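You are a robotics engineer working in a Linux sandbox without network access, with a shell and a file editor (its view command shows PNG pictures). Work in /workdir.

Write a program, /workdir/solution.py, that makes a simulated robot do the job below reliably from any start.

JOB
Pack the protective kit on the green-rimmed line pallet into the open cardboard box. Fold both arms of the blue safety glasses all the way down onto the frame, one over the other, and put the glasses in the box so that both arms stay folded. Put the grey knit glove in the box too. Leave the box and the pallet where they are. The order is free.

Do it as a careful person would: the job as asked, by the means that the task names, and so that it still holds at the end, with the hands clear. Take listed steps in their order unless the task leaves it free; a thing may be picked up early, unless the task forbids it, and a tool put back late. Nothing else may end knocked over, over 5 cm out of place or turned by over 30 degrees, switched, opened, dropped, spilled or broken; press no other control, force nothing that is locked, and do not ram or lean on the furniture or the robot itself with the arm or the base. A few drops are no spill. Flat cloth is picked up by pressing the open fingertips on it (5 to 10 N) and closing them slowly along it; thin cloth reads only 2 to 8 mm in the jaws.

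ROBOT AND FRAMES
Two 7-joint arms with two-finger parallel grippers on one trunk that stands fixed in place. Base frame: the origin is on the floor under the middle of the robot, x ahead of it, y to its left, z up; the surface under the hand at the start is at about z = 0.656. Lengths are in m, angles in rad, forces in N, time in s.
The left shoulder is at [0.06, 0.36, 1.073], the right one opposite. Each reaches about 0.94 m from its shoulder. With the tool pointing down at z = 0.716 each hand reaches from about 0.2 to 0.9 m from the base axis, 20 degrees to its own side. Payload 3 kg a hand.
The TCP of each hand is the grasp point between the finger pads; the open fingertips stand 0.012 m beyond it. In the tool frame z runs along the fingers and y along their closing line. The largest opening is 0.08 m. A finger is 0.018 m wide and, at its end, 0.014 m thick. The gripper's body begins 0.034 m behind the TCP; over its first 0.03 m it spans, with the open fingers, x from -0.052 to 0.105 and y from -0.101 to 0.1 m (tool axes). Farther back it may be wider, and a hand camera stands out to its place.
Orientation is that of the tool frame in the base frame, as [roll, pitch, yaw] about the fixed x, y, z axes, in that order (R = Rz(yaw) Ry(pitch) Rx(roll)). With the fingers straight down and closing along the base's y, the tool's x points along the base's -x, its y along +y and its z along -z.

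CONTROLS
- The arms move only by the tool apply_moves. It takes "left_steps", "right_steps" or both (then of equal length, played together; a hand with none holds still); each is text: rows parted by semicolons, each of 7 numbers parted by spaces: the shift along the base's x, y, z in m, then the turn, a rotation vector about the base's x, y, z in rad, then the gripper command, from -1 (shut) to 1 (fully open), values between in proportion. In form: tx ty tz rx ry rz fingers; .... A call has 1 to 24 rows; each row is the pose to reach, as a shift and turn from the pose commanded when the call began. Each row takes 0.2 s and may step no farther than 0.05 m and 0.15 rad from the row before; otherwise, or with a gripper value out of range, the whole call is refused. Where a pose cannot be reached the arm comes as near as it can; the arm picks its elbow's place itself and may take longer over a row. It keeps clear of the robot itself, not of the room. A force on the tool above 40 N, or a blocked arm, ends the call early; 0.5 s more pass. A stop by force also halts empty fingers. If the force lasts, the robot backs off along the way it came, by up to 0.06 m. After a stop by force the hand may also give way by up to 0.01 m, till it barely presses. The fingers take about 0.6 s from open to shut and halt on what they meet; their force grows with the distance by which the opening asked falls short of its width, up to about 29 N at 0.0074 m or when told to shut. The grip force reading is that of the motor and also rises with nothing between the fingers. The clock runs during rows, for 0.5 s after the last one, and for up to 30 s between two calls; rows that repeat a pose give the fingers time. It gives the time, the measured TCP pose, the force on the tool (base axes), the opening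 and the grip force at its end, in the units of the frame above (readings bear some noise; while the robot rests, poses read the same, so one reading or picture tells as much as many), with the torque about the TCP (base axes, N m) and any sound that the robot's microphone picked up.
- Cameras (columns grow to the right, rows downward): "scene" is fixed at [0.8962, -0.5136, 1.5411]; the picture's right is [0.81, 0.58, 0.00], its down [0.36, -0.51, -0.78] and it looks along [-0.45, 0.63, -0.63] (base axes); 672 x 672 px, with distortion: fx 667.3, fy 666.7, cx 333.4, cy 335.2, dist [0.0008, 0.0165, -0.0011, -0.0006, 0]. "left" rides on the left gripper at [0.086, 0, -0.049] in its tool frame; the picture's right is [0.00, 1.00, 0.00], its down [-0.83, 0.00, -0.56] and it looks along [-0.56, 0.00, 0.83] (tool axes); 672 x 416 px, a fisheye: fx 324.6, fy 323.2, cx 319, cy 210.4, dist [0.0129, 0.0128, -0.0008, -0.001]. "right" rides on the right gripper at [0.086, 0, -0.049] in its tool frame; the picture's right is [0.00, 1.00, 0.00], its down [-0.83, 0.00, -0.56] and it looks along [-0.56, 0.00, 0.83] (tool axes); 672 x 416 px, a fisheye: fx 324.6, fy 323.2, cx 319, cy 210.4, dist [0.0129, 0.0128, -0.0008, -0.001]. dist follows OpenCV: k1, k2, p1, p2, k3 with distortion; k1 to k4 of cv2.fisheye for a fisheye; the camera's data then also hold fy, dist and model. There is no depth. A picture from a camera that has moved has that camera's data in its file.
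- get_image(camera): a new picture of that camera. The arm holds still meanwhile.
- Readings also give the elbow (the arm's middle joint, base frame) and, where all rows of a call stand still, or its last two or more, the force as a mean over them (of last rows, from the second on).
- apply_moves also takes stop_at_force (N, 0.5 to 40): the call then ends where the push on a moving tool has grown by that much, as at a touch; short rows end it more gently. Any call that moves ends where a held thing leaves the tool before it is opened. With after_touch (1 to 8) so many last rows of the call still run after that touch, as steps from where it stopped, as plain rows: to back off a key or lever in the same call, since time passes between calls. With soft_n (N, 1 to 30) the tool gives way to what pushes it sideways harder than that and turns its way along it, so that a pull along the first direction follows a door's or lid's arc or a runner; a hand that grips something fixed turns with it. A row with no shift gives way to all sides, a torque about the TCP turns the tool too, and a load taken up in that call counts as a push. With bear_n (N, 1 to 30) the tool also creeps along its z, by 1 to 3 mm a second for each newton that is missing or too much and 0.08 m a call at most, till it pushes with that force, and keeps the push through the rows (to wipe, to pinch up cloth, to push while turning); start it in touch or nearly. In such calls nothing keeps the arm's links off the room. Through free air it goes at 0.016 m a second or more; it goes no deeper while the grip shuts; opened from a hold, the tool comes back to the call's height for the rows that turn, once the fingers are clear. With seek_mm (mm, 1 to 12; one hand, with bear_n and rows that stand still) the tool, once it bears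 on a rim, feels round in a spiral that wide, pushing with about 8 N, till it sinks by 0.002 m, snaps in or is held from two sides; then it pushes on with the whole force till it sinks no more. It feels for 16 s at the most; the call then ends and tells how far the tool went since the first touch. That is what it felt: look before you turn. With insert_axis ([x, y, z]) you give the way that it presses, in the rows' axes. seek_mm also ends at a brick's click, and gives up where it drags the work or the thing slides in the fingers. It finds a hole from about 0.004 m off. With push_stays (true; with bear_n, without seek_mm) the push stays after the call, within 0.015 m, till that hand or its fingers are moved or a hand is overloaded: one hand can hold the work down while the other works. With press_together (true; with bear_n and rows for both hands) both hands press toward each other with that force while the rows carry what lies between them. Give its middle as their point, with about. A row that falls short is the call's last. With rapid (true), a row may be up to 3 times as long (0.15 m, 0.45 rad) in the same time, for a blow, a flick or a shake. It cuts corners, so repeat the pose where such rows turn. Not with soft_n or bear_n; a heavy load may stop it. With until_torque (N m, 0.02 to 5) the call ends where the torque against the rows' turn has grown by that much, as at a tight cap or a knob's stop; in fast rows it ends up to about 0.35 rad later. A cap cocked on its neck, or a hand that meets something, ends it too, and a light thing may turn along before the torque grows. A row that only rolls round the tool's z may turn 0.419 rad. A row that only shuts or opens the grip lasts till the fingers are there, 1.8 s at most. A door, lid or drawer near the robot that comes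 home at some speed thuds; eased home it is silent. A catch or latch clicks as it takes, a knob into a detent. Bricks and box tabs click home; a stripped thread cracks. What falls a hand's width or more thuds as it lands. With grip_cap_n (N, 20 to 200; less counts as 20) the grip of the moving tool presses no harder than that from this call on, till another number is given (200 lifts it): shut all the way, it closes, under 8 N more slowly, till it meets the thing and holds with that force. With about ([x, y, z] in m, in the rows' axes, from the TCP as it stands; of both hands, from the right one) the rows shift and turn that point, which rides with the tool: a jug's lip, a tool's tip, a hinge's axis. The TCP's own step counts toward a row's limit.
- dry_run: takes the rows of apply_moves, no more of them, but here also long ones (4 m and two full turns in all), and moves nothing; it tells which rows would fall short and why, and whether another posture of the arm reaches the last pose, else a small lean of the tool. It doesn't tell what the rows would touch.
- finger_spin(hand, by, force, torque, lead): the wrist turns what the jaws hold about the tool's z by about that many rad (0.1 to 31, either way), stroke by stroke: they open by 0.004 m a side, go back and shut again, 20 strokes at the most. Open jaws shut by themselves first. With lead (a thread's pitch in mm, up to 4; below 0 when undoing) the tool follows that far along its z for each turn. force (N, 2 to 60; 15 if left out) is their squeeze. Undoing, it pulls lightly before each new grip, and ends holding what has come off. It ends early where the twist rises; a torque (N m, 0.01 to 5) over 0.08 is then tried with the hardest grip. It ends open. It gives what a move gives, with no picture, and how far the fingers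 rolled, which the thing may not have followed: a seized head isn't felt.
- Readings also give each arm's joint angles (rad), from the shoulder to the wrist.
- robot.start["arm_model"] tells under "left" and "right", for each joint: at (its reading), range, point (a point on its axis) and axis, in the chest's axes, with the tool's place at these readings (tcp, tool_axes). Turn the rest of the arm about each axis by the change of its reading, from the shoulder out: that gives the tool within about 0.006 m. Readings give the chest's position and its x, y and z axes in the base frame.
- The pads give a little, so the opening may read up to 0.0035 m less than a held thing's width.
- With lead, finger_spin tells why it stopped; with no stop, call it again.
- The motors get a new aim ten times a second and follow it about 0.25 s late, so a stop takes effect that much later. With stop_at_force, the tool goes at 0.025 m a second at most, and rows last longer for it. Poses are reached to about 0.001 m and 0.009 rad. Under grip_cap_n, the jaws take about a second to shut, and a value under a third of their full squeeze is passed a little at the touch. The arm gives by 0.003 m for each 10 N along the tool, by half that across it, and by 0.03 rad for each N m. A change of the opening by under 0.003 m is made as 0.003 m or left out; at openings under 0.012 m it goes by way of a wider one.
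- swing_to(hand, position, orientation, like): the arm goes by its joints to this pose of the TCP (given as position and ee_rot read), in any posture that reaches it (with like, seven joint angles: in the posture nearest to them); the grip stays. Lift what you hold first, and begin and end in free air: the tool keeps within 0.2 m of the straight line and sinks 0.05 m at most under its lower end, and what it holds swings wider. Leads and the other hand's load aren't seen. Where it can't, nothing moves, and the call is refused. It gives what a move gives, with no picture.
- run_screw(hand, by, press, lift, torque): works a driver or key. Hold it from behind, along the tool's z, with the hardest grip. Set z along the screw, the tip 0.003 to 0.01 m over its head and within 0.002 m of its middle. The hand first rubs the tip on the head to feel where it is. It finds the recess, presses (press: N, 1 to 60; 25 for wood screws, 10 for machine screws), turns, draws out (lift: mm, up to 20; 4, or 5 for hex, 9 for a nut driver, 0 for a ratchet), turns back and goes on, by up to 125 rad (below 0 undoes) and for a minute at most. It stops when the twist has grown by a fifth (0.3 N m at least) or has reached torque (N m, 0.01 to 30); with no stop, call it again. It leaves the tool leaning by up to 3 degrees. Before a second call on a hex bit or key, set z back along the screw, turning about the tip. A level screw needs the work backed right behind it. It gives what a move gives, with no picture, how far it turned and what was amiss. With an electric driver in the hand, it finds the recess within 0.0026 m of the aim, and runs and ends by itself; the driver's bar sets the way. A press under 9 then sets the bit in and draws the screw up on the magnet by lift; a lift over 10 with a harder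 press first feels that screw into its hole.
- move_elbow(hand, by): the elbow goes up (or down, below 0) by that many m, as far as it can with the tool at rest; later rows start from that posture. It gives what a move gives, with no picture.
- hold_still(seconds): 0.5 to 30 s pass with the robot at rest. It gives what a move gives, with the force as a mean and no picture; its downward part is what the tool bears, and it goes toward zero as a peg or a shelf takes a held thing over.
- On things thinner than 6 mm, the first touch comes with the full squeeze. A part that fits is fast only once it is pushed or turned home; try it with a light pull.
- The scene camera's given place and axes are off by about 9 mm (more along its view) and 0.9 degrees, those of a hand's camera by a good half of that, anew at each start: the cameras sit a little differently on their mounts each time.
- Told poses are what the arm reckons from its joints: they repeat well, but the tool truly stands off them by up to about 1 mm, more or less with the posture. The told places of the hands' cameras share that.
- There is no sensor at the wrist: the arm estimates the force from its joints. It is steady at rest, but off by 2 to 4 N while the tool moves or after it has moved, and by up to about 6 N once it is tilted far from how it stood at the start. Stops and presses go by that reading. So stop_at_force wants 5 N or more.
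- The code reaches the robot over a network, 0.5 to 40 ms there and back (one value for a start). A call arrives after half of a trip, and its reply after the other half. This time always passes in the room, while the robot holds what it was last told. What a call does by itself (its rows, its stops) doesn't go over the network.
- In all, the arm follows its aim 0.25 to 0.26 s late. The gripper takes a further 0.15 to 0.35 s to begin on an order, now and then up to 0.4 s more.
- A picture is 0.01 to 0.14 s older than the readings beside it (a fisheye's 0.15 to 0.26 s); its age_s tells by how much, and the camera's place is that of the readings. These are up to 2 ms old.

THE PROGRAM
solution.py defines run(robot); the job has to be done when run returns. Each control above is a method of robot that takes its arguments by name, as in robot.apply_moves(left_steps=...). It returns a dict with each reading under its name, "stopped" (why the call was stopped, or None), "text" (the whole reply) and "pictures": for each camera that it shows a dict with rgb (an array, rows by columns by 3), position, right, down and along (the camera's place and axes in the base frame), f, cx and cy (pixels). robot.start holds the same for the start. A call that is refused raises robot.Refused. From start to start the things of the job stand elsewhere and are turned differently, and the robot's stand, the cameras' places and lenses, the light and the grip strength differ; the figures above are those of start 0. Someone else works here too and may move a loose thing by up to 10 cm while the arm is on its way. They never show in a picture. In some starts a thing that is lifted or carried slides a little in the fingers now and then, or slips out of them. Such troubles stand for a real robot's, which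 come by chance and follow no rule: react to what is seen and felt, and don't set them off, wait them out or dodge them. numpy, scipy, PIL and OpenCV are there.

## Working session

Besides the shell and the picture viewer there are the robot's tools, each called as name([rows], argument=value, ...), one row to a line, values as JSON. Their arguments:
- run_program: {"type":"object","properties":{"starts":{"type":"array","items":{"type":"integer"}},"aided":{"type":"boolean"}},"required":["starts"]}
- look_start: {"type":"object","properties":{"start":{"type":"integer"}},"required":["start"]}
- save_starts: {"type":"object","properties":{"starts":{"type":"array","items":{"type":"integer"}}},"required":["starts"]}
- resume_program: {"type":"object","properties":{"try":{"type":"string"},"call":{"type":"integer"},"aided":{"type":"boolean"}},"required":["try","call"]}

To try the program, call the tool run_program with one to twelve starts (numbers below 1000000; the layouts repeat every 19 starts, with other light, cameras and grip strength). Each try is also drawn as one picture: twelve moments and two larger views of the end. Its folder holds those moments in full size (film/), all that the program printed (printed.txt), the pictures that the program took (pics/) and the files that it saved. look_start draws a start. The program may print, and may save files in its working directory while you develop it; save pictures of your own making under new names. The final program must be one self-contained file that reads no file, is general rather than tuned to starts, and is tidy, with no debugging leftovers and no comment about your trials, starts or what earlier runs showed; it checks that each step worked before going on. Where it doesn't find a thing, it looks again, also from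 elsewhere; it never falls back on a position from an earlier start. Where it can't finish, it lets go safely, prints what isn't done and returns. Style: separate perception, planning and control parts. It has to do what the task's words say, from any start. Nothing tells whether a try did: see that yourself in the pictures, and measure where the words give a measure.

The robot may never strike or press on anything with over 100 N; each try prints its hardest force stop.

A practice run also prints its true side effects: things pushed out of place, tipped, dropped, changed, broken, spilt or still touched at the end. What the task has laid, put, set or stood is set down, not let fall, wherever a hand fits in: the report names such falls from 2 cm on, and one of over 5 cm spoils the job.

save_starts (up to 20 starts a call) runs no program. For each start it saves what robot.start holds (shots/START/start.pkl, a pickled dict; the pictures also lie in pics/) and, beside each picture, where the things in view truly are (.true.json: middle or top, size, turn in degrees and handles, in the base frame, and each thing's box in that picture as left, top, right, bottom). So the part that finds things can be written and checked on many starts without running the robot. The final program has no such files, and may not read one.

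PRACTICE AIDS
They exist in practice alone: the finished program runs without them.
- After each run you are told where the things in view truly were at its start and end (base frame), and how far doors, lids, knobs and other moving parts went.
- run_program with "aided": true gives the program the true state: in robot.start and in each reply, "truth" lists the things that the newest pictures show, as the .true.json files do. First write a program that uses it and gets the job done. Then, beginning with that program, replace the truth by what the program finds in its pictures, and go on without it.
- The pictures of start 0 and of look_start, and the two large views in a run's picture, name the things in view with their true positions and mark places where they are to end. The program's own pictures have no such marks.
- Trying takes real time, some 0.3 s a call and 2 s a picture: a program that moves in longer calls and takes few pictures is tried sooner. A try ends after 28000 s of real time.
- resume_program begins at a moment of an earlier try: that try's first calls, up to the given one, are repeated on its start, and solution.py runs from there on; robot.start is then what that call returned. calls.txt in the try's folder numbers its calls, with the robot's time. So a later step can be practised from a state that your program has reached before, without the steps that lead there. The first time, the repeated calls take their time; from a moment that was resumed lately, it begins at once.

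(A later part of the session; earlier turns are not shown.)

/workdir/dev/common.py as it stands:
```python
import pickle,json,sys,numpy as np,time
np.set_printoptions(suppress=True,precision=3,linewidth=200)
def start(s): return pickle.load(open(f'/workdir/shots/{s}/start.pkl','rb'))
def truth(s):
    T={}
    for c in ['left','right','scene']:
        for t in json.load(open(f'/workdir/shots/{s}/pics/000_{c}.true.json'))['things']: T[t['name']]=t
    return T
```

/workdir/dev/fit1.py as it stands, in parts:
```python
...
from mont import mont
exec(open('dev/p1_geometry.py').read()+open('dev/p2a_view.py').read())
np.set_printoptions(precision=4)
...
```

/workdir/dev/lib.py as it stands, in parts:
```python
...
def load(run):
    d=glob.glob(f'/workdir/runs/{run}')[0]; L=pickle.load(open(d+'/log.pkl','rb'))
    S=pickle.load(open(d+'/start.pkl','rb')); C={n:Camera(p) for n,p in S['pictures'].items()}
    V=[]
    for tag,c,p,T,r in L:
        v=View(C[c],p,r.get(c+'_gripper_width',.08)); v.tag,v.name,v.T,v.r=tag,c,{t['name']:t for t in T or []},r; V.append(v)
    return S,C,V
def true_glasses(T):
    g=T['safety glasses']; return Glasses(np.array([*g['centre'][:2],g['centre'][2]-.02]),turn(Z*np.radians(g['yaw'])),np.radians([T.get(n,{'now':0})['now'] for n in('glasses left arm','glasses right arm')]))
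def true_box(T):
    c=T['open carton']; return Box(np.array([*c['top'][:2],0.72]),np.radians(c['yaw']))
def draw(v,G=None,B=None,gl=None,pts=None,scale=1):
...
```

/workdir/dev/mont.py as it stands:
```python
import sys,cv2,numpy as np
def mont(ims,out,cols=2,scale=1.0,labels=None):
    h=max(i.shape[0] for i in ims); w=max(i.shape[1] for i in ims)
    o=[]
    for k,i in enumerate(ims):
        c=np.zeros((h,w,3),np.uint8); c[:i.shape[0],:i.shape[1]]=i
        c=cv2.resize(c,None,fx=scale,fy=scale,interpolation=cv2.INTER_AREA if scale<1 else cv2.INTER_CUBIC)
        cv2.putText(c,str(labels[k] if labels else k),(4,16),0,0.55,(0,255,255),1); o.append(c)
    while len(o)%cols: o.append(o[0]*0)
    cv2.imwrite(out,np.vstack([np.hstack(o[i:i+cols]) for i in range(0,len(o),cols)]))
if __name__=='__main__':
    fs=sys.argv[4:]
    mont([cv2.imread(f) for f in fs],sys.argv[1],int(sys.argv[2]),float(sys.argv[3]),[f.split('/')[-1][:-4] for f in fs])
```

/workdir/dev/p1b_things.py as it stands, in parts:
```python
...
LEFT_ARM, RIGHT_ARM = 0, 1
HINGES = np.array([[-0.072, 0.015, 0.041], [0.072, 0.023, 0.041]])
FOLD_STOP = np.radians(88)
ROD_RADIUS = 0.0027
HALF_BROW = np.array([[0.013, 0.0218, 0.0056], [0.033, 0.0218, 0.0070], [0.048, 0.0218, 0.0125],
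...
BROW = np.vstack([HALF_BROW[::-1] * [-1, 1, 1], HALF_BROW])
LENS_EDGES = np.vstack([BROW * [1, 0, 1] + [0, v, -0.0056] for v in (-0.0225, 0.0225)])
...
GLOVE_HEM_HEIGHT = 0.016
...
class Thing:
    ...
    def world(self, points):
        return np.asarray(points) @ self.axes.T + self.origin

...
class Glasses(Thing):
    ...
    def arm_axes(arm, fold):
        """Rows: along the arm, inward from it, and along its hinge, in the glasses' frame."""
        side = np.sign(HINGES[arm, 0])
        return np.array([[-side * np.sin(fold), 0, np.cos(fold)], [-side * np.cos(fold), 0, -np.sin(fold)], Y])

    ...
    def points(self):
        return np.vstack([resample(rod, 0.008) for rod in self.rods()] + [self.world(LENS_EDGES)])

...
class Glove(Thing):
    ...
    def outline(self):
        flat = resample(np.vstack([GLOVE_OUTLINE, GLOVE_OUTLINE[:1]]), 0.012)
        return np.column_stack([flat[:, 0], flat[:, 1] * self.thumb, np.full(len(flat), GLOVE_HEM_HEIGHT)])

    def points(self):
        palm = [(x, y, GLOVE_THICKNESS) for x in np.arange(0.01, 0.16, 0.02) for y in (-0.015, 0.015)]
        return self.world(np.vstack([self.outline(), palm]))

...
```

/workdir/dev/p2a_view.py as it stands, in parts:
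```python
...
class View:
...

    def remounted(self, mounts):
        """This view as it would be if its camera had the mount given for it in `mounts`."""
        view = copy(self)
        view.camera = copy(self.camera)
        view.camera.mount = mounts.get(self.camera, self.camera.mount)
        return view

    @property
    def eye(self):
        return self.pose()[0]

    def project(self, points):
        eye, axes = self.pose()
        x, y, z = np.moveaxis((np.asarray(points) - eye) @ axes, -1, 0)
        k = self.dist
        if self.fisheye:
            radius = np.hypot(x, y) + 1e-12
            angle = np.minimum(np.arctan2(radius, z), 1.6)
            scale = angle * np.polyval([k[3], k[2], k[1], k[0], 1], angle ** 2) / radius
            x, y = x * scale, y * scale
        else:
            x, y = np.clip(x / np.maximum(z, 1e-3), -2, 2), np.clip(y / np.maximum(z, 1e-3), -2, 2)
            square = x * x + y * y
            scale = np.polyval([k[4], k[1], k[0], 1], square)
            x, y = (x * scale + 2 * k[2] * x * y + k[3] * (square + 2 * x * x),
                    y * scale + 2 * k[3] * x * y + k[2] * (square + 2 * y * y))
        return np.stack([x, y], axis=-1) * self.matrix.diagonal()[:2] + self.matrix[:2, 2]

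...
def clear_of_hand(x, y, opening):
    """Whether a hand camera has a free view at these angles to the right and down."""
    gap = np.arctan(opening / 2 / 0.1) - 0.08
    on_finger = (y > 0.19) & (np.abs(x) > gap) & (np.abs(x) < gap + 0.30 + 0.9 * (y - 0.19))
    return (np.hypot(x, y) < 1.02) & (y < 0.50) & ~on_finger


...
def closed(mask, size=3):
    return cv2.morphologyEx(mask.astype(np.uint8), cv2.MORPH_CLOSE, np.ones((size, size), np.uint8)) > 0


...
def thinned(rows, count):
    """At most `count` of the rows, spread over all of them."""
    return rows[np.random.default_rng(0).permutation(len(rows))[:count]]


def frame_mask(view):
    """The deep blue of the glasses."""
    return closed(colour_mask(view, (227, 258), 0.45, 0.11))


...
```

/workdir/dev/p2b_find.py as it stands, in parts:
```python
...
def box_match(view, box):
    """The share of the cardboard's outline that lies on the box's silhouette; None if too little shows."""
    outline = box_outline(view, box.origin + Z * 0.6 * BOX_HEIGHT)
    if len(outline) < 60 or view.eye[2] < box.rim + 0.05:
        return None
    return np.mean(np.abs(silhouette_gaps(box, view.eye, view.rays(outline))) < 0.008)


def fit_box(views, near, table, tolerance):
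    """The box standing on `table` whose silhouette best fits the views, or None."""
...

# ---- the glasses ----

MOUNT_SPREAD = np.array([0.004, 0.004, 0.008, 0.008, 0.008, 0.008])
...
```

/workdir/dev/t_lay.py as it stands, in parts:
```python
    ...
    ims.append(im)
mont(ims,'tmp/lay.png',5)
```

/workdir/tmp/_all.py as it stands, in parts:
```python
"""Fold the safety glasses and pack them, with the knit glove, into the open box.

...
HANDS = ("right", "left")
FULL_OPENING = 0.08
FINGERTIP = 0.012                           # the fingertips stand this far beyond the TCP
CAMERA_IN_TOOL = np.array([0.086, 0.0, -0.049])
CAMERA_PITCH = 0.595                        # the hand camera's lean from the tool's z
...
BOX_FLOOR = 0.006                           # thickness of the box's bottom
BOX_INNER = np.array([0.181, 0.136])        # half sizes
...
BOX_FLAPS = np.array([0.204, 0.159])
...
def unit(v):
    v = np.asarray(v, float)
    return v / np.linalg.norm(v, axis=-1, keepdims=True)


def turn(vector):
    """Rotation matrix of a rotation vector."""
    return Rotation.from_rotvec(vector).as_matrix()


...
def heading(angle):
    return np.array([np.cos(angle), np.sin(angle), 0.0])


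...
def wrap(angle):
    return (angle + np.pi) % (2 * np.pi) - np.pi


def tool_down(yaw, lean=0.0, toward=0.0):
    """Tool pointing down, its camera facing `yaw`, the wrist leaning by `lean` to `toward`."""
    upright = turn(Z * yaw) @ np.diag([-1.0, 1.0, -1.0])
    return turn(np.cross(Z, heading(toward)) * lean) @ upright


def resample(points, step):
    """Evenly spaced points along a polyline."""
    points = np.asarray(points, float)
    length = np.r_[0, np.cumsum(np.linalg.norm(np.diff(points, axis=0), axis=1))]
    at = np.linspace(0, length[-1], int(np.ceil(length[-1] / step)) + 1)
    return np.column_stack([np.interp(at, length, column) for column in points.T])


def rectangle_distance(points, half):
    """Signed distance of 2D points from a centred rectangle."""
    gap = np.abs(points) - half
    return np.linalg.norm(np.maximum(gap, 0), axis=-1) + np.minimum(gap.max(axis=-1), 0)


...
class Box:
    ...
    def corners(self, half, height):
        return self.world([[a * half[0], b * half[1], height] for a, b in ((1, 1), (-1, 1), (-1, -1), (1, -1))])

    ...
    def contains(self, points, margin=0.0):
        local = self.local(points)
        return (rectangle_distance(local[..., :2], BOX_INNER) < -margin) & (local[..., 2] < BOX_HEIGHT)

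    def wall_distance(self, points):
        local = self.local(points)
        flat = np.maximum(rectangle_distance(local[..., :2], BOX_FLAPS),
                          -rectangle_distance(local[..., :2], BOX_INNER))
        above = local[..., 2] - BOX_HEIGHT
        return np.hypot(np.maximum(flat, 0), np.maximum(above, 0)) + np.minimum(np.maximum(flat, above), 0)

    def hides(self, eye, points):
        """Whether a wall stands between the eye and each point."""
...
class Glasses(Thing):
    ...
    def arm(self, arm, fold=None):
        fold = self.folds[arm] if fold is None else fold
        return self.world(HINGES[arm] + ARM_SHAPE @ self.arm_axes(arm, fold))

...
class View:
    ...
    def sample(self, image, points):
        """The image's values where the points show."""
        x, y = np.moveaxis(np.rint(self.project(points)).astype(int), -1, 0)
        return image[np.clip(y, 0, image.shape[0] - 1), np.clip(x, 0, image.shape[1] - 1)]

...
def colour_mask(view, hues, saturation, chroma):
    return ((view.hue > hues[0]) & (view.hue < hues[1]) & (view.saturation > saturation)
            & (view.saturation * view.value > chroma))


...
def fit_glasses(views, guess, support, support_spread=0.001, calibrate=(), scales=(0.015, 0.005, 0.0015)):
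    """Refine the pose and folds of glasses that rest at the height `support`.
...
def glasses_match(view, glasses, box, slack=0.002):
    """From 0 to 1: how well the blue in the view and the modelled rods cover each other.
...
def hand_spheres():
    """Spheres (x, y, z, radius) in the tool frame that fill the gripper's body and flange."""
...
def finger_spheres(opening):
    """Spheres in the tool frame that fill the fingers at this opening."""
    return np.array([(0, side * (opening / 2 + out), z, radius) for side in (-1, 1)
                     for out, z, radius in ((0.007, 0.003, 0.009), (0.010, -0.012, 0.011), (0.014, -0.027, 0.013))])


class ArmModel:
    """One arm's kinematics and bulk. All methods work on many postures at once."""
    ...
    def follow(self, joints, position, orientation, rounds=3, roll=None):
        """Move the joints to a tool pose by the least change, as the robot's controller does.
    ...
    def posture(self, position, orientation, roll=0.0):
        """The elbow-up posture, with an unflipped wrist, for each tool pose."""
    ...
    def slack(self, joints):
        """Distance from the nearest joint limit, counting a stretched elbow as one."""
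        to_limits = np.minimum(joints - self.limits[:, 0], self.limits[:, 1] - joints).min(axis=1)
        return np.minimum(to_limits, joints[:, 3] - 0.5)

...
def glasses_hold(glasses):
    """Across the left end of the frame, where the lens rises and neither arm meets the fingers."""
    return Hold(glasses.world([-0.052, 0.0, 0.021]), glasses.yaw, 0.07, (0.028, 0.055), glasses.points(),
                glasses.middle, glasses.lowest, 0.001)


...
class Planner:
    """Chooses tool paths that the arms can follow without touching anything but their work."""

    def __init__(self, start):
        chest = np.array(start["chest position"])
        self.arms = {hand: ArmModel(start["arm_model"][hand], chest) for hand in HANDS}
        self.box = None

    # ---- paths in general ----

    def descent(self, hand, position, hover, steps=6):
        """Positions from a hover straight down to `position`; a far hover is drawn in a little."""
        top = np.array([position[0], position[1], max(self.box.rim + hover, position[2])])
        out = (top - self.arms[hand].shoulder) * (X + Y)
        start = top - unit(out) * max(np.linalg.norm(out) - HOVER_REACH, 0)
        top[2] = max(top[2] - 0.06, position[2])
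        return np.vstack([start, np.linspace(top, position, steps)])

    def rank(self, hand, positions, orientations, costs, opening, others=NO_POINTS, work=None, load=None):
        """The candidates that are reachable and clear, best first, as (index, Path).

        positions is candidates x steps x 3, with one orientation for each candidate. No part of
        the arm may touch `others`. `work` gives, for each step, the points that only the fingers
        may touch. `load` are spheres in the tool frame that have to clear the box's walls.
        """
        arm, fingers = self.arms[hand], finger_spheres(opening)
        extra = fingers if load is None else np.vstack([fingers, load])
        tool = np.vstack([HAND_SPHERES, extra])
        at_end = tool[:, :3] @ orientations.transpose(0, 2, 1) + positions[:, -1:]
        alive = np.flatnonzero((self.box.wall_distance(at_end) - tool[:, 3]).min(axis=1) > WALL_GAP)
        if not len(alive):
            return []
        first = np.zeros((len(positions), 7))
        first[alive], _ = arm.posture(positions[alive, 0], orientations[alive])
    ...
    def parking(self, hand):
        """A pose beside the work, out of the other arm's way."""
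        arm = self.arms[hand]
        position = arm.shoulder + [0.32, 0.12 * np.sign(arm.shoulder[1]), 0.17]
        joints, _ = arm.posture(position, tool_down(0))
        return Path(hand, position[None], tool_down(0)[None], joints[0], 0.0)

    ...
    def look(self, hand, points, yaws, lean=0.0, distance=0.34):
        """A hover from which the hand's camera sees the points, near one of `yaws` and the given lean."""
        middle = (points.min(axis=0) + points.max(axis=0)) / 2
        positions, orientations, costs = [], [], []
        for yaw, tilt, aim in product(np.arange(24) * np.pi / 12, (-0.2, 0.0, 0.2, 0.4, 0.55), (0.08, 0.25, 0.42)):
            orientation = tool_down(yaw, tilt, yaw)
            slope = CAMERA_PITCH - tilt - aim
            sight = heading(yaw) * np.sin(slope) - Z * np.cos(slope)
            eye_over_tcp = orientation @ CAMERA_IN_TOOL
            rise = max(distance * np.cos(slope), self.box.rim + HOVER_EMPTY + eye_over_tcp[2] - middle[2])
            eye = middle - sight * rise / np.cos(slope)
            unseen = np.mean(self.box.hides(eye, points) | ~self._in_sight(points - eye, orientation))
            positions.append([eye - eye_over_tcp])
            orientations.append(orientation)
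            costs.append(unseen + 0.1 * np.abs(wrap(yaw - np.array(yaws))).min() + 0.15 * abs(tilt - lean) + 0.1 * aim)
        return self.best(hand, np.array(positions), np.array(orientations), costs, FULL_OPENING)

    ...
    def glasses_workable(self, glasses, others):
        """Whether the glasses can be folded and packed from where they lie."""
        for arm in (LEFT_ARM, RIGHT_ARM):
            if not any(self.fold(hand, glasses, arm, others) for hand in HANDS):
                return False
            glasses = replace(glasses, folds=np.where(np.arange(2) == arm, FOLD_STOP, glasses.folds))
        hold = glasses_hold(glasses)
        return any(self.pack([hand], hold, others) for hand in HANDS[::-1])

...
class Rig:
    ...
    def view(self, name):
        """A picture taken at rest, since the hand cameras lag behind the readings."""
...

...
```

View /workdir/tmp/x.png

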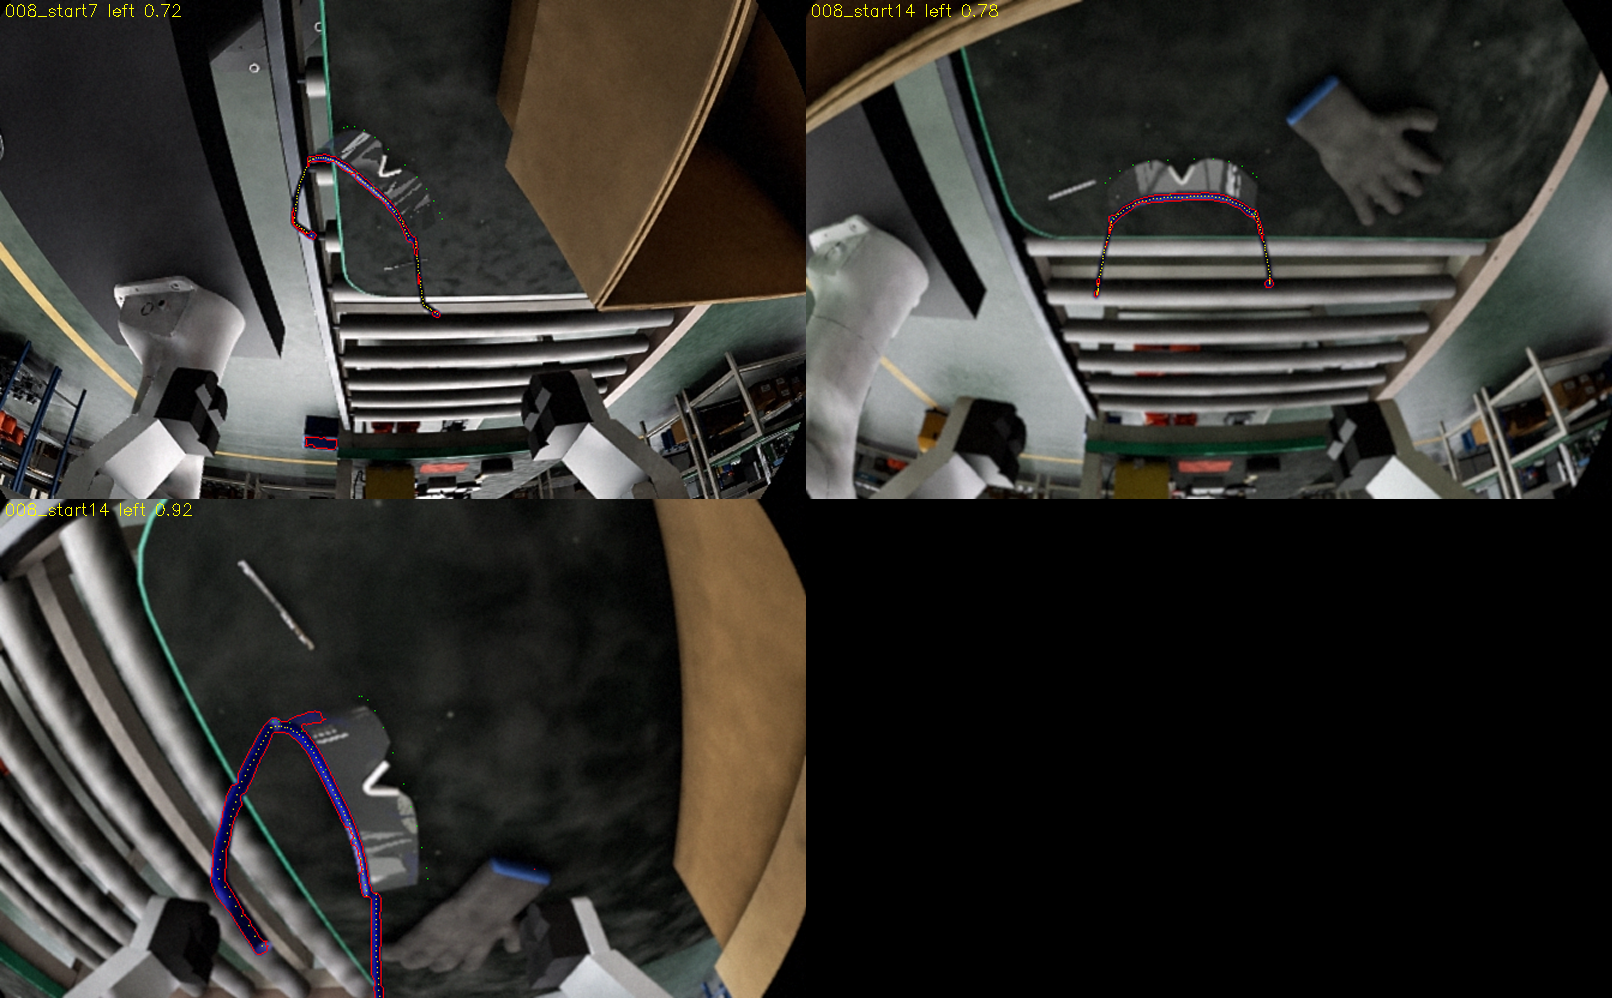

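```bash
cd /workdir && cat > dev/t_x.py <<'E'
from lib import *
M0=pickle.load(open('tmp/mounts.pkl','rb')); ims=[]; lab=[]
for run in ['008_start7','008_start14']:
    S,C,V=load(run); T={t['name']:t for t in S['truth']}; G0=true_glasses(T); B0=true_box(T)
    for h in ['left']:
        C[h].mount=M0[run,h]; vs=[v for v in V if v.name==h and v.tag=='cal']; G,_=fit_glasses(vs,G0,.72)
        for v in vs:
            m=glasses_match(v,G,B0)
            if m is not None and m<0.8:
                for a in(0,1): print(v.sample(v.rgb,resample(G.arm(a),.012)).round().astype(int).tolist())
                for sat,ch in((.4,.05),(.35,.035)):
                    im=draw(v); im[colour_mask(v,(220,262),sat,ch)]=(0,0,255); ims.append(im); lab.append('%s %s'%(sat,ch))
mont(ims[:6],'tmp/x.png',2,1.,lab)
E
python dev/t_x.py
```

```text
[[3, 6, 43], [0, 0, 45], [0, 0, 26], [0, 0, 12], [2, 2, 26], [3, 0, 24], [0, 0, 9], [3, 0, 3], [0, 0, 6], [0, 0, 21], [9, 9, 106]]
[[0, 0, 30], [0, 0, 22], [0, 0, 12], [0, 0, 12], [0, 0, 12], [1, 2, 18], [0, 0, 21], [0, 0, 24], [0, 0, 14], [0, 0, 13], [27, 29, 158]]
[[0, 0, 48], [0, 0, 39], [3, 2, 50], [7, 12, 46], [28, 27, 46], [14, 12, 22], [4, 5, 19], [11, 9, 27], [5, 6, 29], [9, 13, 76], [8, 14, 99]]
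[[5, 6, 56], [2, 4, 39], [11, 16, 38], [29, 27, 54], [27, 26, 46], [7, 7, 28], [26, 26, 36], [3, 1, 33], [14, 13, 30], [9, 7, 53], [37, 36, 98]]
```

View /workdir/tmp/x.png

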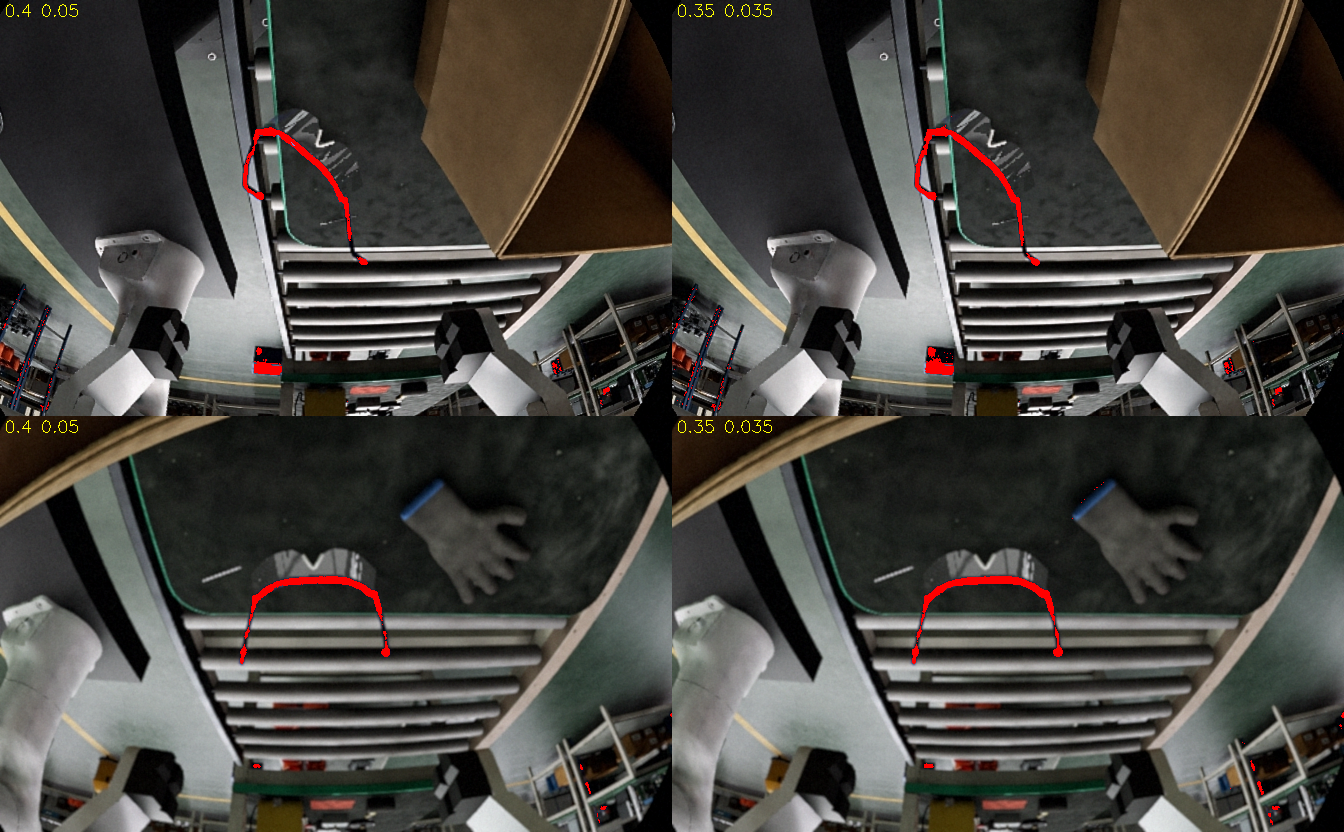

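```bash
cd /workdir && python - <<'E'
p='dev/p2a_view.py'; s=open(p).read()
s=s.replace('''    """The deep blue of the glasses."""
    return closed(colour_mask(view, (227, 258), 0.45, 0.11))
''','''    """The deep blue of the glasses, followed into the shade from where it is bright."""
    chroma_nearby = cv2.dilate(view.saturation * view.value, np.ones((7, 7), np.uint8))
    faint = closed(colour_mask(view, (227, 258), 0.42, np.clip(0.4 * chroma_nearby, 0.04, 0.11)))
    _, patches = cv2.connectedComponents(cv2.dilate(faint.astype(np.uint8), np.ones((5, 5), np.uint8)))
    return faint & np.isin(patches, patches[colour_mask(view, (227, 258), 0.45, 0.11)])
''')
open(p,'w').write(s)
p='dev/p2b_find.py'; s=open(p).read()
s=s.replace('''# ---- the glasses ----
''','''def box_has_moved(view, box):
    """Whether the view shows the box clearly somewhere else."""
    match = box_match(view, box)
    if match is None or match > 0.6:
        return False
    other = fit_box([view], box.origin, box.origin[2], 0.004)
    return other is not None and (box_match(view, other) or 0.0) > match + 0.25


# ---- the glasses ----
''')
open(p,'w').write(s)
E
cat > dev/p3b_plans.py <<'E'


HAND_SPHERES = hand_spheres()
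NO_POINTS = np.zeros((0, 3))
WALL_GAP = 0.010            # least distance kept from the box,
THING_GAP = 0.007           # from other things,
WORK_GAP = 0.0035           # and of the gripper's body from the thing worked on
AMPLE_MARGIN = 0.020        # more room than this makes a path no better
HOVER_EMPTY = 0.075         # height of the TCP over the box's rim while the arm swings
HOVER_LOADED = 0.140
HOVER_REACH = 0.71          # farthest that the TCP hovers from the shoulder
DESCENT_STEPS = 7
SWEEP_STEPS = 11
CARRY_STEPS = 6


@dataclass
class Path:
    """Tool poses for one hand, with the postures in which they start and end."""
    hand: str
    positions: np.ndarray
    orientations: np.ndarray
    joints: np.ndarray
    end_joints: np.ndarray
    score: float

    def poses(self, start=0, stop=None):
        return list(zip(self.positions, self.orientations))[start:stop]


@dataclass
class Hold:
    """How a thing may be taken, and its bulk when carried."""
    point: np.ndarray       # the TCP's place on it
    grips: list             # pairs of a tool orientation and its cost
    opening: float
    widths: tuple           # what the jaws read while they hold it
    body: np.ndarray
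    base: np.ndarray        # the spot under its middle, on what it lies on
    yaw: float
    release_lift: float     # how much higher it is let go than it was taken
    carry_lift: float       # how high it is lifted to be moved over the pallet

    def laid(self, spots, points):
        """Where points of the thing come to be when it is set down at each spot (x, y, z, turn)."""
        return (points - self.base) @ turn(spots[:, 3:] * Z).transpose(0, 2, 1) + spots[:, None, :3]

    def moved(self, thing, spot):
        """The thing as it lies once it is set down at a spot."""
        return replace(thing, origin=self.laid(spot[None], thing.origin[None])[0, 0],
                       axes=turn(Z * spot[3]) @ thing.axes)


def grips_across(yaw, leans, rolls=(0.0,)):
    """Orientations whose jaws close across the heading `yaw`, leaning along it and rolled about it."""
    def both_ways(sizes):
        return sorted({sign * size for size in sizes for sign in (-1, 1)})
    return [(turn(heading(yaw) * roll) @ tool_down(yaw + flip, lean, yaw), 0.015 * abs(lean) + 0.1 * abs(roll))
            for flip, lean, roll in product((0, np.pi), both_ways(leans), both_ways(rolls))]


def frame_hold(glasses):
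    """Across the left end of the frame, where the lens rises and neither arm meets the fingers."""
    return Hold(glasses.world([-0.052, 0.0, 0.021]), grips_across(glasses.yaw, (0.0, 0.2, 0.4)), 0.07,
                (0.028, 0.055), glasses.points(), glasses.base, glasses.yaw, 0.001, 0.04)


def arm_hold(glasses, arm):
    """By the top of a standing arm."""
    along = Glasses.arm_axes(arm, glasses.folds[arm])[0] @ glasses.axes.T
    grips = grips_across(glasses.yaw + np.pi / 2, (0.0, 0.25, 0.5, 0.7), (0.0, 0.25))
    return Hold(glasses.world(HINGES[arm] - 0.002 * Y) + 0.086 * along, grips, 0.04,
                (0.001, 0.012), glasses.points(), glasses.base, glasses.yaw, 0.0, 0.04)


def wrist_hold(glove):
    """Across the glove's wrist, short of the thumb."""
    return Hold(glove.world([0.043, 0.0, 0.017]), grips_across(glove.yaw, (0.0, 0.2, 0.4)), FULL_OPENING,
                (0.002, 0.035), glove.points(), glove.base, glove.yaw, 0.012, 0.085)


def finger_hold(glove):
    """Across the ends of the glove's fingers, to draw it away from the box."""
    return Hold(glove.world([0.160, -0.013 * glove.thumb, 0.015]), grips_across(glove.yaw, (0.0, 0.2, 0.4)),
                FULL_OPENING, (0.002, 0.045), glove.points(), glove.base, glove.yaw, 0.006, 0.02)


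def distance_to(points, centres):
    return cKDTree(points).query(centres)[0] if len(points) else np.full(centres.shape[:-1], np.inf)


def crowding(points, laid):
    """The cost of laying a thing close to, or over, these points."""
    apart = distance_to(points * (X + Y), laid * (X + Y))
    return 0.02 * np.clip(1 - apart.min(axis=1) / 0.035, 0, 1) + 0.15 * np.mean(apart < 0.014, axis=1)


class Planner:
    """Chooses tool paths that the arms can follow without touching anything but their work."""

    def __init__(self, start):
        chest = np.array(start["chest position"])
        self.arms = {hand: ArmModel(start["arm_model"][hand], chest) for hand in HANDS}
        self.box = None

    # ---- paths in general ----

    def descent(self, hand, position, hover):
        """Positions from a hover straight down to `position`; a far hover is drawn in a little."""
        top = np.array([position[0], position[1], max(self.box.rim + hover, position[2])])
        out = (top - self.arms[hand].shoulder) * (X + Y)
        start = top - unit(out) * max(np.linalg.norm(out) - HOVER_REACH, 0)
        top[2] = max(top[2] - 0.06, position[2])
        return np.vstack([start, np.linspace(top, position, DESCENT_STEPS - 1)])

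    def rank(self, hand, positions, orientations, costs, opening, others=NO_POINTS, work=None, load=None, joints=None):
        """The candidates that are reachable and clear, best first, as (index, Path).

        positions is candidates x steps x 3; orientations has one entry for each candidate, or for
        each of its steps. No part of the arm may touch `others`. `work` gives, for each step, the
        points that only the fingers may touch. `load` are points in the tool frame that have to
        clear the box's walls. `joints` is the posture to start from, if the arm has no choice.
        """
        arm, fingers, (count, steps) = self.arms[hand], finger_spheres(opening), positions.shape[:2]
        orientations = np.broadcast_to(np.reshape(orientations, (count, -1, 3, 3)), (count, steps, 3, 3))
        extra = fingers if load is None else np.vstack([fingers, np.column_stack([load, np.full(len(load), 0.004)])])
        tool = np.vstack([HAND_SPHERES, extra])
        at_end = tool[:, :3] @ orientations[:, -1].transpose(0, 2, 1) + positions[:, -1:]
        alive = np.flatnonzero((self.box.wall_distance(at_end) - tool[:, 3]).min(axis=1) > WALL_GAP)
        if not len(alive):
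            return []
        first = np.zeros((count, 7))
        first[alive] = arm.posture(positions[alive, 0], orientations[alive, 0])[0] if joints is None else joints
        joints, margin = first[alive], np.full(len(alive), AMPLE_MARGIN)
        for step in range(steps):
            joints, miss = arm.follow(joints, positions[alive, step], orientations[alive, step])
            centres, radii = arm.body(joints, extra)
            body = len(radii) - len(extra)
            own = body + len(fingers)
            to_work = distance_to(work[step] if work else NO_POINTS, centres[:, :body]) - radii[:body]
            margin = np.min([
                margin,
                (self.box.wall_distance(centres) - radii).min(axis=1) - WALL_GAP,
                (centres[:, :body, 2] - radii[:body]).min(axis=1) - self.box.floor - THING_GAP,
                (distance_to(others, centres[:, :own]) - radii[:own]).min(axis=1) - THING_GAP,
                3 * (to_work.min(axis=1) - WORK_GAP),
                0.1 * (arm.slack(joints) - 0.08),
                np.where(miss < 0.002, np.inf, -1)], axis=0)
            alive, joints, margin = alive[margin > 0], joints[margin > 0], margin[margin > 0]
            if not len(alive):
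                return []
        paths = [(i, Path(hand, positions[i], orientations[i], first[i], end, room - costs[i]))
                 for i, end, room in zip(alive, joints, margin)]
        return sorted(paths, key=lambda pair: -pair[1].score)

    def best(self, *arguments, **options):
        paths = self.rank(*arguments, **options)
        return paths[0][1] if paths else None

    def high_pose(self, hand, ahead, outward, yaw=0.0):
        """A pose well above all things, placed from the hand's shoulder."""
        arm = self.arms[hand]
        position = arm.shoulder + [ahead, outward * np.sign(arm.shoulder[1]), 0.17]
        joints = arm.posture(position, tool_down(yaw))[0][0]
        return Path(hand, position[None], tool_down(yaw)[None], joints, joints, 0.0)

    def parking(self, hand):
        """A pose beside the work, out of the other arm's way."""
        return self.high_pose(hand, 0.32, 0.12)

    def lookouts(self):
        """Poses from which the hand cameras together see all that the arms reach."""
        return [self.high_pose(hand, ahead, outward) for hand in HANDS
                for ahead, outward in ((0.35, -0.15), (0.60, -0.15), (0.50, -0.36))]

    def nearer_hand(self, place):
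        return min(HANDS, key=lambda hand: np.linalg.norm(place - self.arms[hand].shoulder))

    # ---- looking ----

    def look(self, hand, points, yaws, lean=0.0, distance=0.34):
        """A hover from which the hand's camera sees the points, near one of `yaws` and the given lean."""
        middle = (points.min(axis=0) + points.max(axis=0)) / 2
        positions, orientations, costs = [], [], []
        for yaw, tilt, aim in product(np.arange(24) * np.pi / 12, (-0.2, 0.0, 0.2, 0.4, 0.55), (0.08, 0.25, 0.42)):
            orientation = tool_down(yaw, tilt, yaw)
            slope = CAMERA_PITCH - tilt - aim
            sight = heading(yaw) * np.sin(slope) - Z * np.cos(slope)
            eye_over_tcp = orientation @ CAMERA_IN_TOOL
            rise = max(distance * np.cos(slope), self.box.rim + HOVER_EMPTY + eye_over_tcp[2] - middle[2])
            eye = middle - sight * rise / np.cos(slope)
            unseen = np.mean(self.box.hides(eye, points) | ~self._in_sight(points - eye, orientation))
            positions.append([eye - eye_over_tcp])
            orientations.append(orientation)
            costs.append(unseen + 0.1 * np.abs(wrap(yaw - np.array(yaws))).min() + 0.15 * abs(tilt - lean) + 0.1 * aim)
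        return self.best(hand, np.array(positions), np.array(orientations), costs, FULL_OPENING)

    @staticmethod
    def _in_sight(offsets, orientation):
        sine, cosine = np.sin(CAMERA_PITCH), np.cos(CAMERA_PITCH)
        x, y, z = (offsets @ orientation @ np.array([[0, 1, 0], [-cosine, 0, -sine], [-sine, 0, cosine]]).T).T
        across = np.hypot(x, y) + 1e-9
        x, y = np.arctan2(across, z) * np.array([x, y]) / across
        return clear_of_hand(x, y + 0.03, FULL_OPENING) & (y > -0.58) & (np.abs(x) < 0.9)

    # ---- folding ----

    def fold_by(self, hand, glasses, arm, others):
        """The shut fingertips come down behind one arm, sweep it round its hinge to the stop, and rise."""
        angles = np.linspace(min(glasses.folds[arm], FOLD_STOP - 0.1), FOLD_STOP, SWEEP_STEPS)
        tips = np.array(list(product((-0.009, 0.009), (-0.014, 0.014), (0.0, -FINGERTIP))))
        leans = [(0.0, 0.0)] + list(product((0.25, 0.5, 0.7), np.arange(8) * np.pi / 4))

        def touching(orientation, angle, gap):
            along, inward, _ = Glasses.arm_axes(arm, angle) @ glasses.axes.T
            radius = np.interp(angle, [0, FOLD_STOP], [0.078, 0.064])
            tip = glasses.world(HINGES[arm] - 0.001 * Y) + along * radius - orientation[:, 2] * FINGERTIP
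            return tip - inward * ((tips @ orientation.T @ inward).max() + ROD_RADIUS + 0.0015 + gap)

        positions, orientations, costs = [], [], []
        for quarter, twist, (lean, toward) in product(range(4), (0.0, -0.3, 0.3), leans):
            orientation = tool_down(glasses.yaw + quarter * np.pi / 2 + twist, lean, glasses.yaw + toward)
            sweep = [touching(orientation, angle, 0.0) for angle in angles]
            positions.append(np.vstack([self.descent(hand, touching(orientation, angles[0], 0.018), HOVER_EMPTY),
                                        sweep, self.descent(hand, sweep[-1], HOVER_EMPTY)[::-2]]))
            orientations.append(orientation)
            costs.append(0.012 * lean + 0.012 * abs(twist) + 0.002 * (quarter % 2))
        angles = np.r_[np.full(DESCENT_STEPS, angles[0]), angles, np.full(DESCENT_STEPS, FOLD_STOP)]
        still = np.vstack([others, resample(glasses.arm(1 - arm), 0.008)]) if glasses.folds[1 - arm] < 1.3 else others
        work = [np.vstack([resample(glasses.arm(arm, angle), 0.008), glasses.world(BROW)]) for angle in angles]
        return self.best(hand, np.array(positions), np.array(orientations), costs, 0.0, still, work)

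    def fold(self, glasses, arm, others, busy_hand=None):
        """The best path that folds an arm, or None. The hand already at work is favoured."""
        paths = [self.fold_by(hand, glasses, arm, others) for hand in HANDS]
        return max(filter(None, paths), key=lambda path: path.score + 0.006 * (path.hand == busy_hand), default=None)

    # ---- carrying ----

    def takes(self, hand, hold, others):
        """The ways in which a hand can come down on a thing, best first."""
        orientations, costs = zip(*hold.grips)
        positions = np.repeat(self.descent(hand, hold.point, HOVER_LOADED)[None], len(costs), axis=0)
        work = [hold.body] * DESCENT_STEPS
        return [path for _, path in self.rank(hand, positions, orientations, costs, hold.opening, others, work)]

    def puts(self, hand, grip, hold, spots, costs, others):
        """The ways down from a hover that set a held thing on one of the spots, best first."""
        if not len(spots):
            return []
        ends = hold.laid(spots, hold.point[None])[:, 0] + Z * hold.release_lift
        positions = np.array([self.descent(hand, end, HOVER_LOADED) for end in ends])
        load = (thinned(hold.body, 40) - hold.point) @ grip
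        return self.rank(hand, positions, turn(spots[:, 3:] * Z) @ grip, costs, hold.opening, others, load=load)

    def box_spots(self, hold):
        """The spots at which a thing lies on the box's floor, clear of its walls."""
        grid = product(np.linspace(-0.12, 0.12, 13), np.linspace(-0.08, 0.08, 9), np.arange(12) * np.pi / 6)
        spots = np.array([[*self.box.world([x, y, BOX_FLOOR]), self.box.yaw + yaw - hold.yaw] for x, y, yaw in grid])
        return spots[self.box.contains(hold.laid(spots, hold.body), WALL_GAP + 0.004).all(axis=1)]

    def footprints(self, hold):
        """Parts of the box's floor that a thing and the fingers that lay it could take, with their costs."""
        spots, options = self.box_spots(hold), []
        ways = [(hand, take.orientations[-1], 0.0) for hand in HANDS for take in self.takes(hand, hold, NO_POINTS)[:2]]
        ways += [(self.nearer_hand(self.box.origin), grip, 0.012) for grip, cost in hold.grips if cost == 0]
        for hand, grip, extra in ways:
            shape = np.vstack([hold.body, finger_spheres(hold.opening + 0.02)[:, :3] @ grip.T + hold.point])
            laid = hold.laid(spots, shape)
            paths = self.puts(hand, grip, hold, spots, np.full(len(spots), extra), NO_POINTS)
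            options += [(laid[i], -path.score) for i, path in paths[::len(paths) // 40 + 1]]
        return options

    def pack(self, hold, others, next_hold=None):
        """The best paths that take a thing and lay it in the box, as (take, put, spot), or None.

        With `next_hold`, room is left in the box for that thing.
        """
        spots = self.box_spots(hold)
        laid = hold.laid(spots, thinned(hold.body, 30))
        costs = crowding(others, laid)
        footprints = self.footprints(next_hold) if next_hold else []
        if footprints:
            costs += np.min([crowding(shape, laid) + cost for shape, cost in footprints], axis=0)
        plans = [(take, put, spots[i]) for hand in HANDS for take in self.takes(hand, hold, others)[:4]
                 for i, put in self.puts(hand, take.orientations[-1], hold, spots, costs, others)[:1]]
        return max(plans, key=lambda plan: plan[0].score + plan[1].score, default=None)

    # ---- making room ----

    def glasses_workable(self, glasses, others):
        """Whether the glasses can be folded and packed from where they lie."""
        if self.pack(frame_hold(replace(glasses, folds=np.full(2, FOLD_STOP))), others) is None:
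            return False
        for arm in glasses.open_arms:
            if not any(self.fold_by(hand, glasses, arm, others) for hand in HANDS):
                return False
            glasses = glasses.with_folded(arm)
        return True

    def pallet_spots(self, hold, bare, others):
        """Spots on the bare pallet where the hand nearer to the box can take a thing, and their costs."""
        grid = np.array(list(product(np.arange(-0.39, 0.31, 0.03), np.arange(-0.3, 0.31, 0.03), [0.0],
                                     np.arange(-4, 5) * np.pi / 6)))
        spots = grid + [*hold.base, 0.0]
        laid = hold.laid(spots, thinned(hold.body, 40))
        room = np.minimum(bare.room_at(laid), distance_to(others, laid) - 0.02).min(axis=1)
        costs = (0.04 * np.linalg.norm(grid[:, :2], axis=1) + 0.003 * np.abs(grid[:, 3]) - 0.5 * np.minimum(room, 0.04)
                 - 0.2 * np.minimum(self.box.wall_distance(laid).min(axis=1), 0.12))
        spots, costs = spots[room > 0.015], costs[room > 0.015]
        hand, best = self.nearer_hand(self.box.origin), np.full(len(spots), np.inf)
        for grip in [grip for grip, cost in hold.grips if cost == 0]:
            for i, path in self.puts(hand, grip, hold, spots, costs, others):
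                best[i] = min(best[i], -path.score)
        return spots[np.isfinite(best)], best[np.isfinite(best)]

    def shifts(self, take, hold, spots, costs, others):
        """The ways low over the pallet from a take to each of the spots, best first."""
        shares = np.r_[np.linspace(0, 1, CARRY_STEPS), 1.0]
        lifts = np.r_[np.full(CARRY_STEPS, hold.carry_lift), hold.release_lift]
        ends = hold.laid(spots, hold.point[None])
        positions = hold.point + shares[:, None] * (ends - hold.point) + lifts[:, None] * Z
        spins = turn((spots[:, 3, None] * shares).reshape(-1, 1) * Z).reshape(len(spots), -1, 3, 3)
        grip = take.orientations[-1]
        load = (thinned(hold.body, 40) - hold.point) @ grip
        return self.rank(take.hand, positions, spins @ grip, costs, hold.opening, others, load=load,
                         joints=take.end_joints)

    def make_room(self, thing, holds, packing_hold, bare, others, workable):
        """A move to a spot on the pallet where the thing is `workable`, as (hold, take, shift, spot), or None."""
        spots, costs = self.pallet_spots(packing_hold, bare, others)
        for hold in holds if len(spots) else ():
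            takes = sorted((take for hand in HANDS for take in self.takes(hand, hold, others)), key=lambda t: -t.score)
            plans = [(take, shift, spots[i]) for take in takes[:3]
                     for i, shift in self.shifts(take, hold, spots, costs, others)[:12:3]]
            for take, shift, spot in sorted(plans, key=lambda plan: -plan[0].score - plan[1].score)[:6]:
                if workable(hold.moved(thing, spot)):
                    return hold, take, shift, spot
        return None
E
python - <<'E'
p='/workdir/dev/p1b_things.py'; s=open(p).read()
s=s.replace('''    @property
    def nearest_way(self):''','''    @property
    def base(self):
        return np.array([*self.middle[:2], self.lowest])

    @property
    def open_arms(self):
        return [arm for arm in (LEFT_ARM, RIGHT_ARM) if self.folds[arm] < FOLD_STOP - FOLD_TOLERANCE]

    def with_folded(self, arm):
        return replace(self, folds=np.where(np.arange(2) == arm, FOLD_STOP, self.folds))

    @property
    def nearest_way(self):''')
s=s.replace("ROD_RADIUS = 0.0027","FOLD_TOLERANCE = np.radians(3.5)\nROD_RADIUS = 0.0027")
s=s.replace('''    @property
    def middle(self):
        return self.world([0.085, 0.005 * self.thumb, GLOVE_HEM_HEIGHT])''','''    @property
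    def base(self):
        return self.world([0.085, 0.005 * self.thumb, 0.0])

    @property
    def hem(self):
        return self.world([0.003, 0.0, GLOVE_HEM_HEIGHT])''')
open(p,'w').write(s)
E
cat > dev/t_plan.py <<'E'
from lib import *
def sc(p): return '  --' if p is None else '%s%3.0f'%(p.hand[0],p.score*1000)
ims=[]
def px(p): return np.rint(np.column_stack([(0.55-p[:,1])*320,(1.05-p[:,0])*320])).astype(np.int32)
def dG(im,G,col): cv2.polylines(im,[px(G.world(BROW))],False,col,2); cv2.polylines(im,[px(G.world(LENS_EDGES[:12]))],False,col,1); cv2.circle(im,tuple(px(G.world(HINGES))[0]),3,(0,0,255),-1)
def dg(im,gl,col): cv2.polylines(im,[px(gl.world(gl.outline()))],True,col,1)
class Bare:
    def room_at(s,p): return np.minimum(-rectangle_distance(p[...,:2]-[.6,0.06],np.array([.31,.39])),np.linalg.norm(p[...,:2]-[.375,-.19],axis=-1)-.03)
for s in (map(int,sys.argv[1:]) if sys.argv[1:] else range(19)):
    d=start(s); T=truth(s); P=Planner(d); P.box=B=true_box(T); G=true_glasses(T)
    gl=Glove(np.r_[np.array(T['knit glove']['centre'][:2])+[-.0755,.0555],.72],turn(Z*np.radians(-38.5)))
    im=np.full((290,310,3),60,np.uint8); cv2.polylines(im,[px(B.corners(BOX_FLAPS,0)),px(B.corners(BOX_INNER,0))],True,(80,160,220),1); dG(im,G,(255,100,50)); dg(im,gl,(200,200,200))
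    t0=time.time(); line=f'{s:2d}'; oth=gl.points()
    if not P.glasses_workable(G,oth):
        F=replace(G,folds=np.full(2,FOLD_STOP))
        r=P.make_room(G,[arm_hold(G,a) for a in(0,1)],frame_hold(F),Bare(),oth,lambda g:P.glasses_workable(g,oth))
        line+=' SHIFT '+(sc(r[1])+sc(r[2]) if r else 'FAIL')
        if r: G=r[0].moved(G,r[3]); dG(im,G,(0,255,255))
    line+=' fold '+sc(P.fold(G,0,oth))+sc(P.fold(G.with_folded(0),1,oth)); F=replace(G,folds=np.full(2,FOLD_STOP)); t1=time.time()
    H=frame_hold(F); r=P.pack(H,oth,wrist_hold(gl)); line+=' | glasses '+(sc(r[0])+sc(r[1]) if r else 'FAIL'); t2=time.time()
    if r: F=H.moved(F,r[2]); dG(im,F,(0,255,0))
    oth=F.points(); r=P.pack(wrist_hold(gl),oth); line+=' | glove '+(sc(r[0])+sc(r[1]) if r else ' none')
    for k in range(2):
      if r is None or r[1].score<-.015:
        m=P.make_room(gl,[wrist_hold(gl),finger_hold(gl)],wrist_hold(gl),Bare(),oth,lambda g:P.pack(wrist_hold(g),oth) is not None)
        line+=' SHIFT '+(('f' if m[0].carry_lift<.03 else 'w')+sc(m[1])+sc(m[2]) if m else 'FAIL')
        if not m: break
        gl=m[0].moved(gl,m[3]); dg(im,gl,(0,255,255)); r=P.pack(wrist_hold(gl),oth); line+=' then '+(sc(r[0])+sc(r[1]) if r else ' none')
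    if r: dg(im,wrist_hold(gl).moved(gl,r[2]),(0,255,0))
    print(line,'t %.1f %.1f %.1f'%(t1-t0,t2-t1,time.time()-t2)); ims.append(im)
mont(ims,'tmp/lay.png',5)
E
python dev/t_plan.py
```

```text
 0 fold r 17r  1 | glasses l 20l 22 | glove l  2l  9 t 2.0 1.6 0.4
 1 fold r 17r 20 | glasses l 20l  2 | glove  none SHIFT wr 20r 79 then l 20l  9 t 1.9 0.8 1.6
 2 SHIFT r 20r 80 fold r 17r 20 | glasses l 20l 24 | glove r 17r-16 SHIFT wr 20r 83 then l 17l-16 SHIFT wr 20r 84 then l 17l-16 t 3.0 2.0 4.0
 3 fold r 17r 14 | glasses l 17l-17 | glove  none SHIFT wr 20r 77 then l 20l-10 t 2.0 0.9 1.8
 4 fold l 14r  1 | glasses l 10l 21 | glove r 17r  5 t 1.8 2.0 0.4
 5 SHIFT r 16r 81 fold r 17r 20 | glasses r 17r 13 | glove  none SHIFT fr 20r 78 then l 20l 18 t 3.1 1.2 1.6
 6 fold r 17r 20 | glasses l  8l-14 | glove  none SHIFT wr 13r 75 then l 20l-38 SHIFT wr 20r 80 then l 20l-38 t 2.3 1.0 3.1
 7 fold l 17l 20 | glasses l 16l 24 | glove r 20r  3 t 2.3 1.3 0.3
 8 fold r 17l 20 | glasses r 17r 15 | glove r 17r  8 t 2.3 1.3 0.4
 9 fold r 17l 20 | glasses r 17r 24 | glove r 16r  9 t 2.6 1.6 0.4
10 SHIFT r 20r 79 fold l 17r 20 | glasses r 17r 12 | glove r 14r-24 SHIFT wr 19r 74 then l 20l 15 t 3.0 1.4 1.8
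11 fold l  2r -9 | glasses l 13l 13 | glove l 10l-15 SHIFT wr 20r 80 then l 20l-15 SHIFT wr 20r 82 then l 20l-15 t 1.9 1.9 3.7
12 SHIFT r 20r 79 fold r 14r 20 | glasses l 20l  7 | glove l 17l -6 t 2.9 1.5 0.5
13 fold r 17r 10 | glasses l 17l  6 | glove  none SHIFT wr 20r 79 then l 20l-19 SHIFT wr 20r 84 then l 20l-19 t 1.9 1.1 3.2
14 fold r 17l 20 | glasses r 17r 23 | glove r 20r  9 t 2.3 1.4 0.3
15 fold r 17r 20 | glasses l -2l  1 | glove  none SHIFT wr 20r 53 then l 17l-14 t 2.4 1.2 1.6
16 fold l 17r 20 | glasses l 17l 19 | glove l 20l  6 t 2.4 1.8 0.5
17 fold r 17r 10 | glasses l 17l 17 | glove l 20l  2 t 2.1 1.8 0.4
18 fold r 17r 20 | glasses l 17l -8 | glove  none SHIFT wr 17r 74 then l 17l  3 t 2.4 0.9 1.7
```

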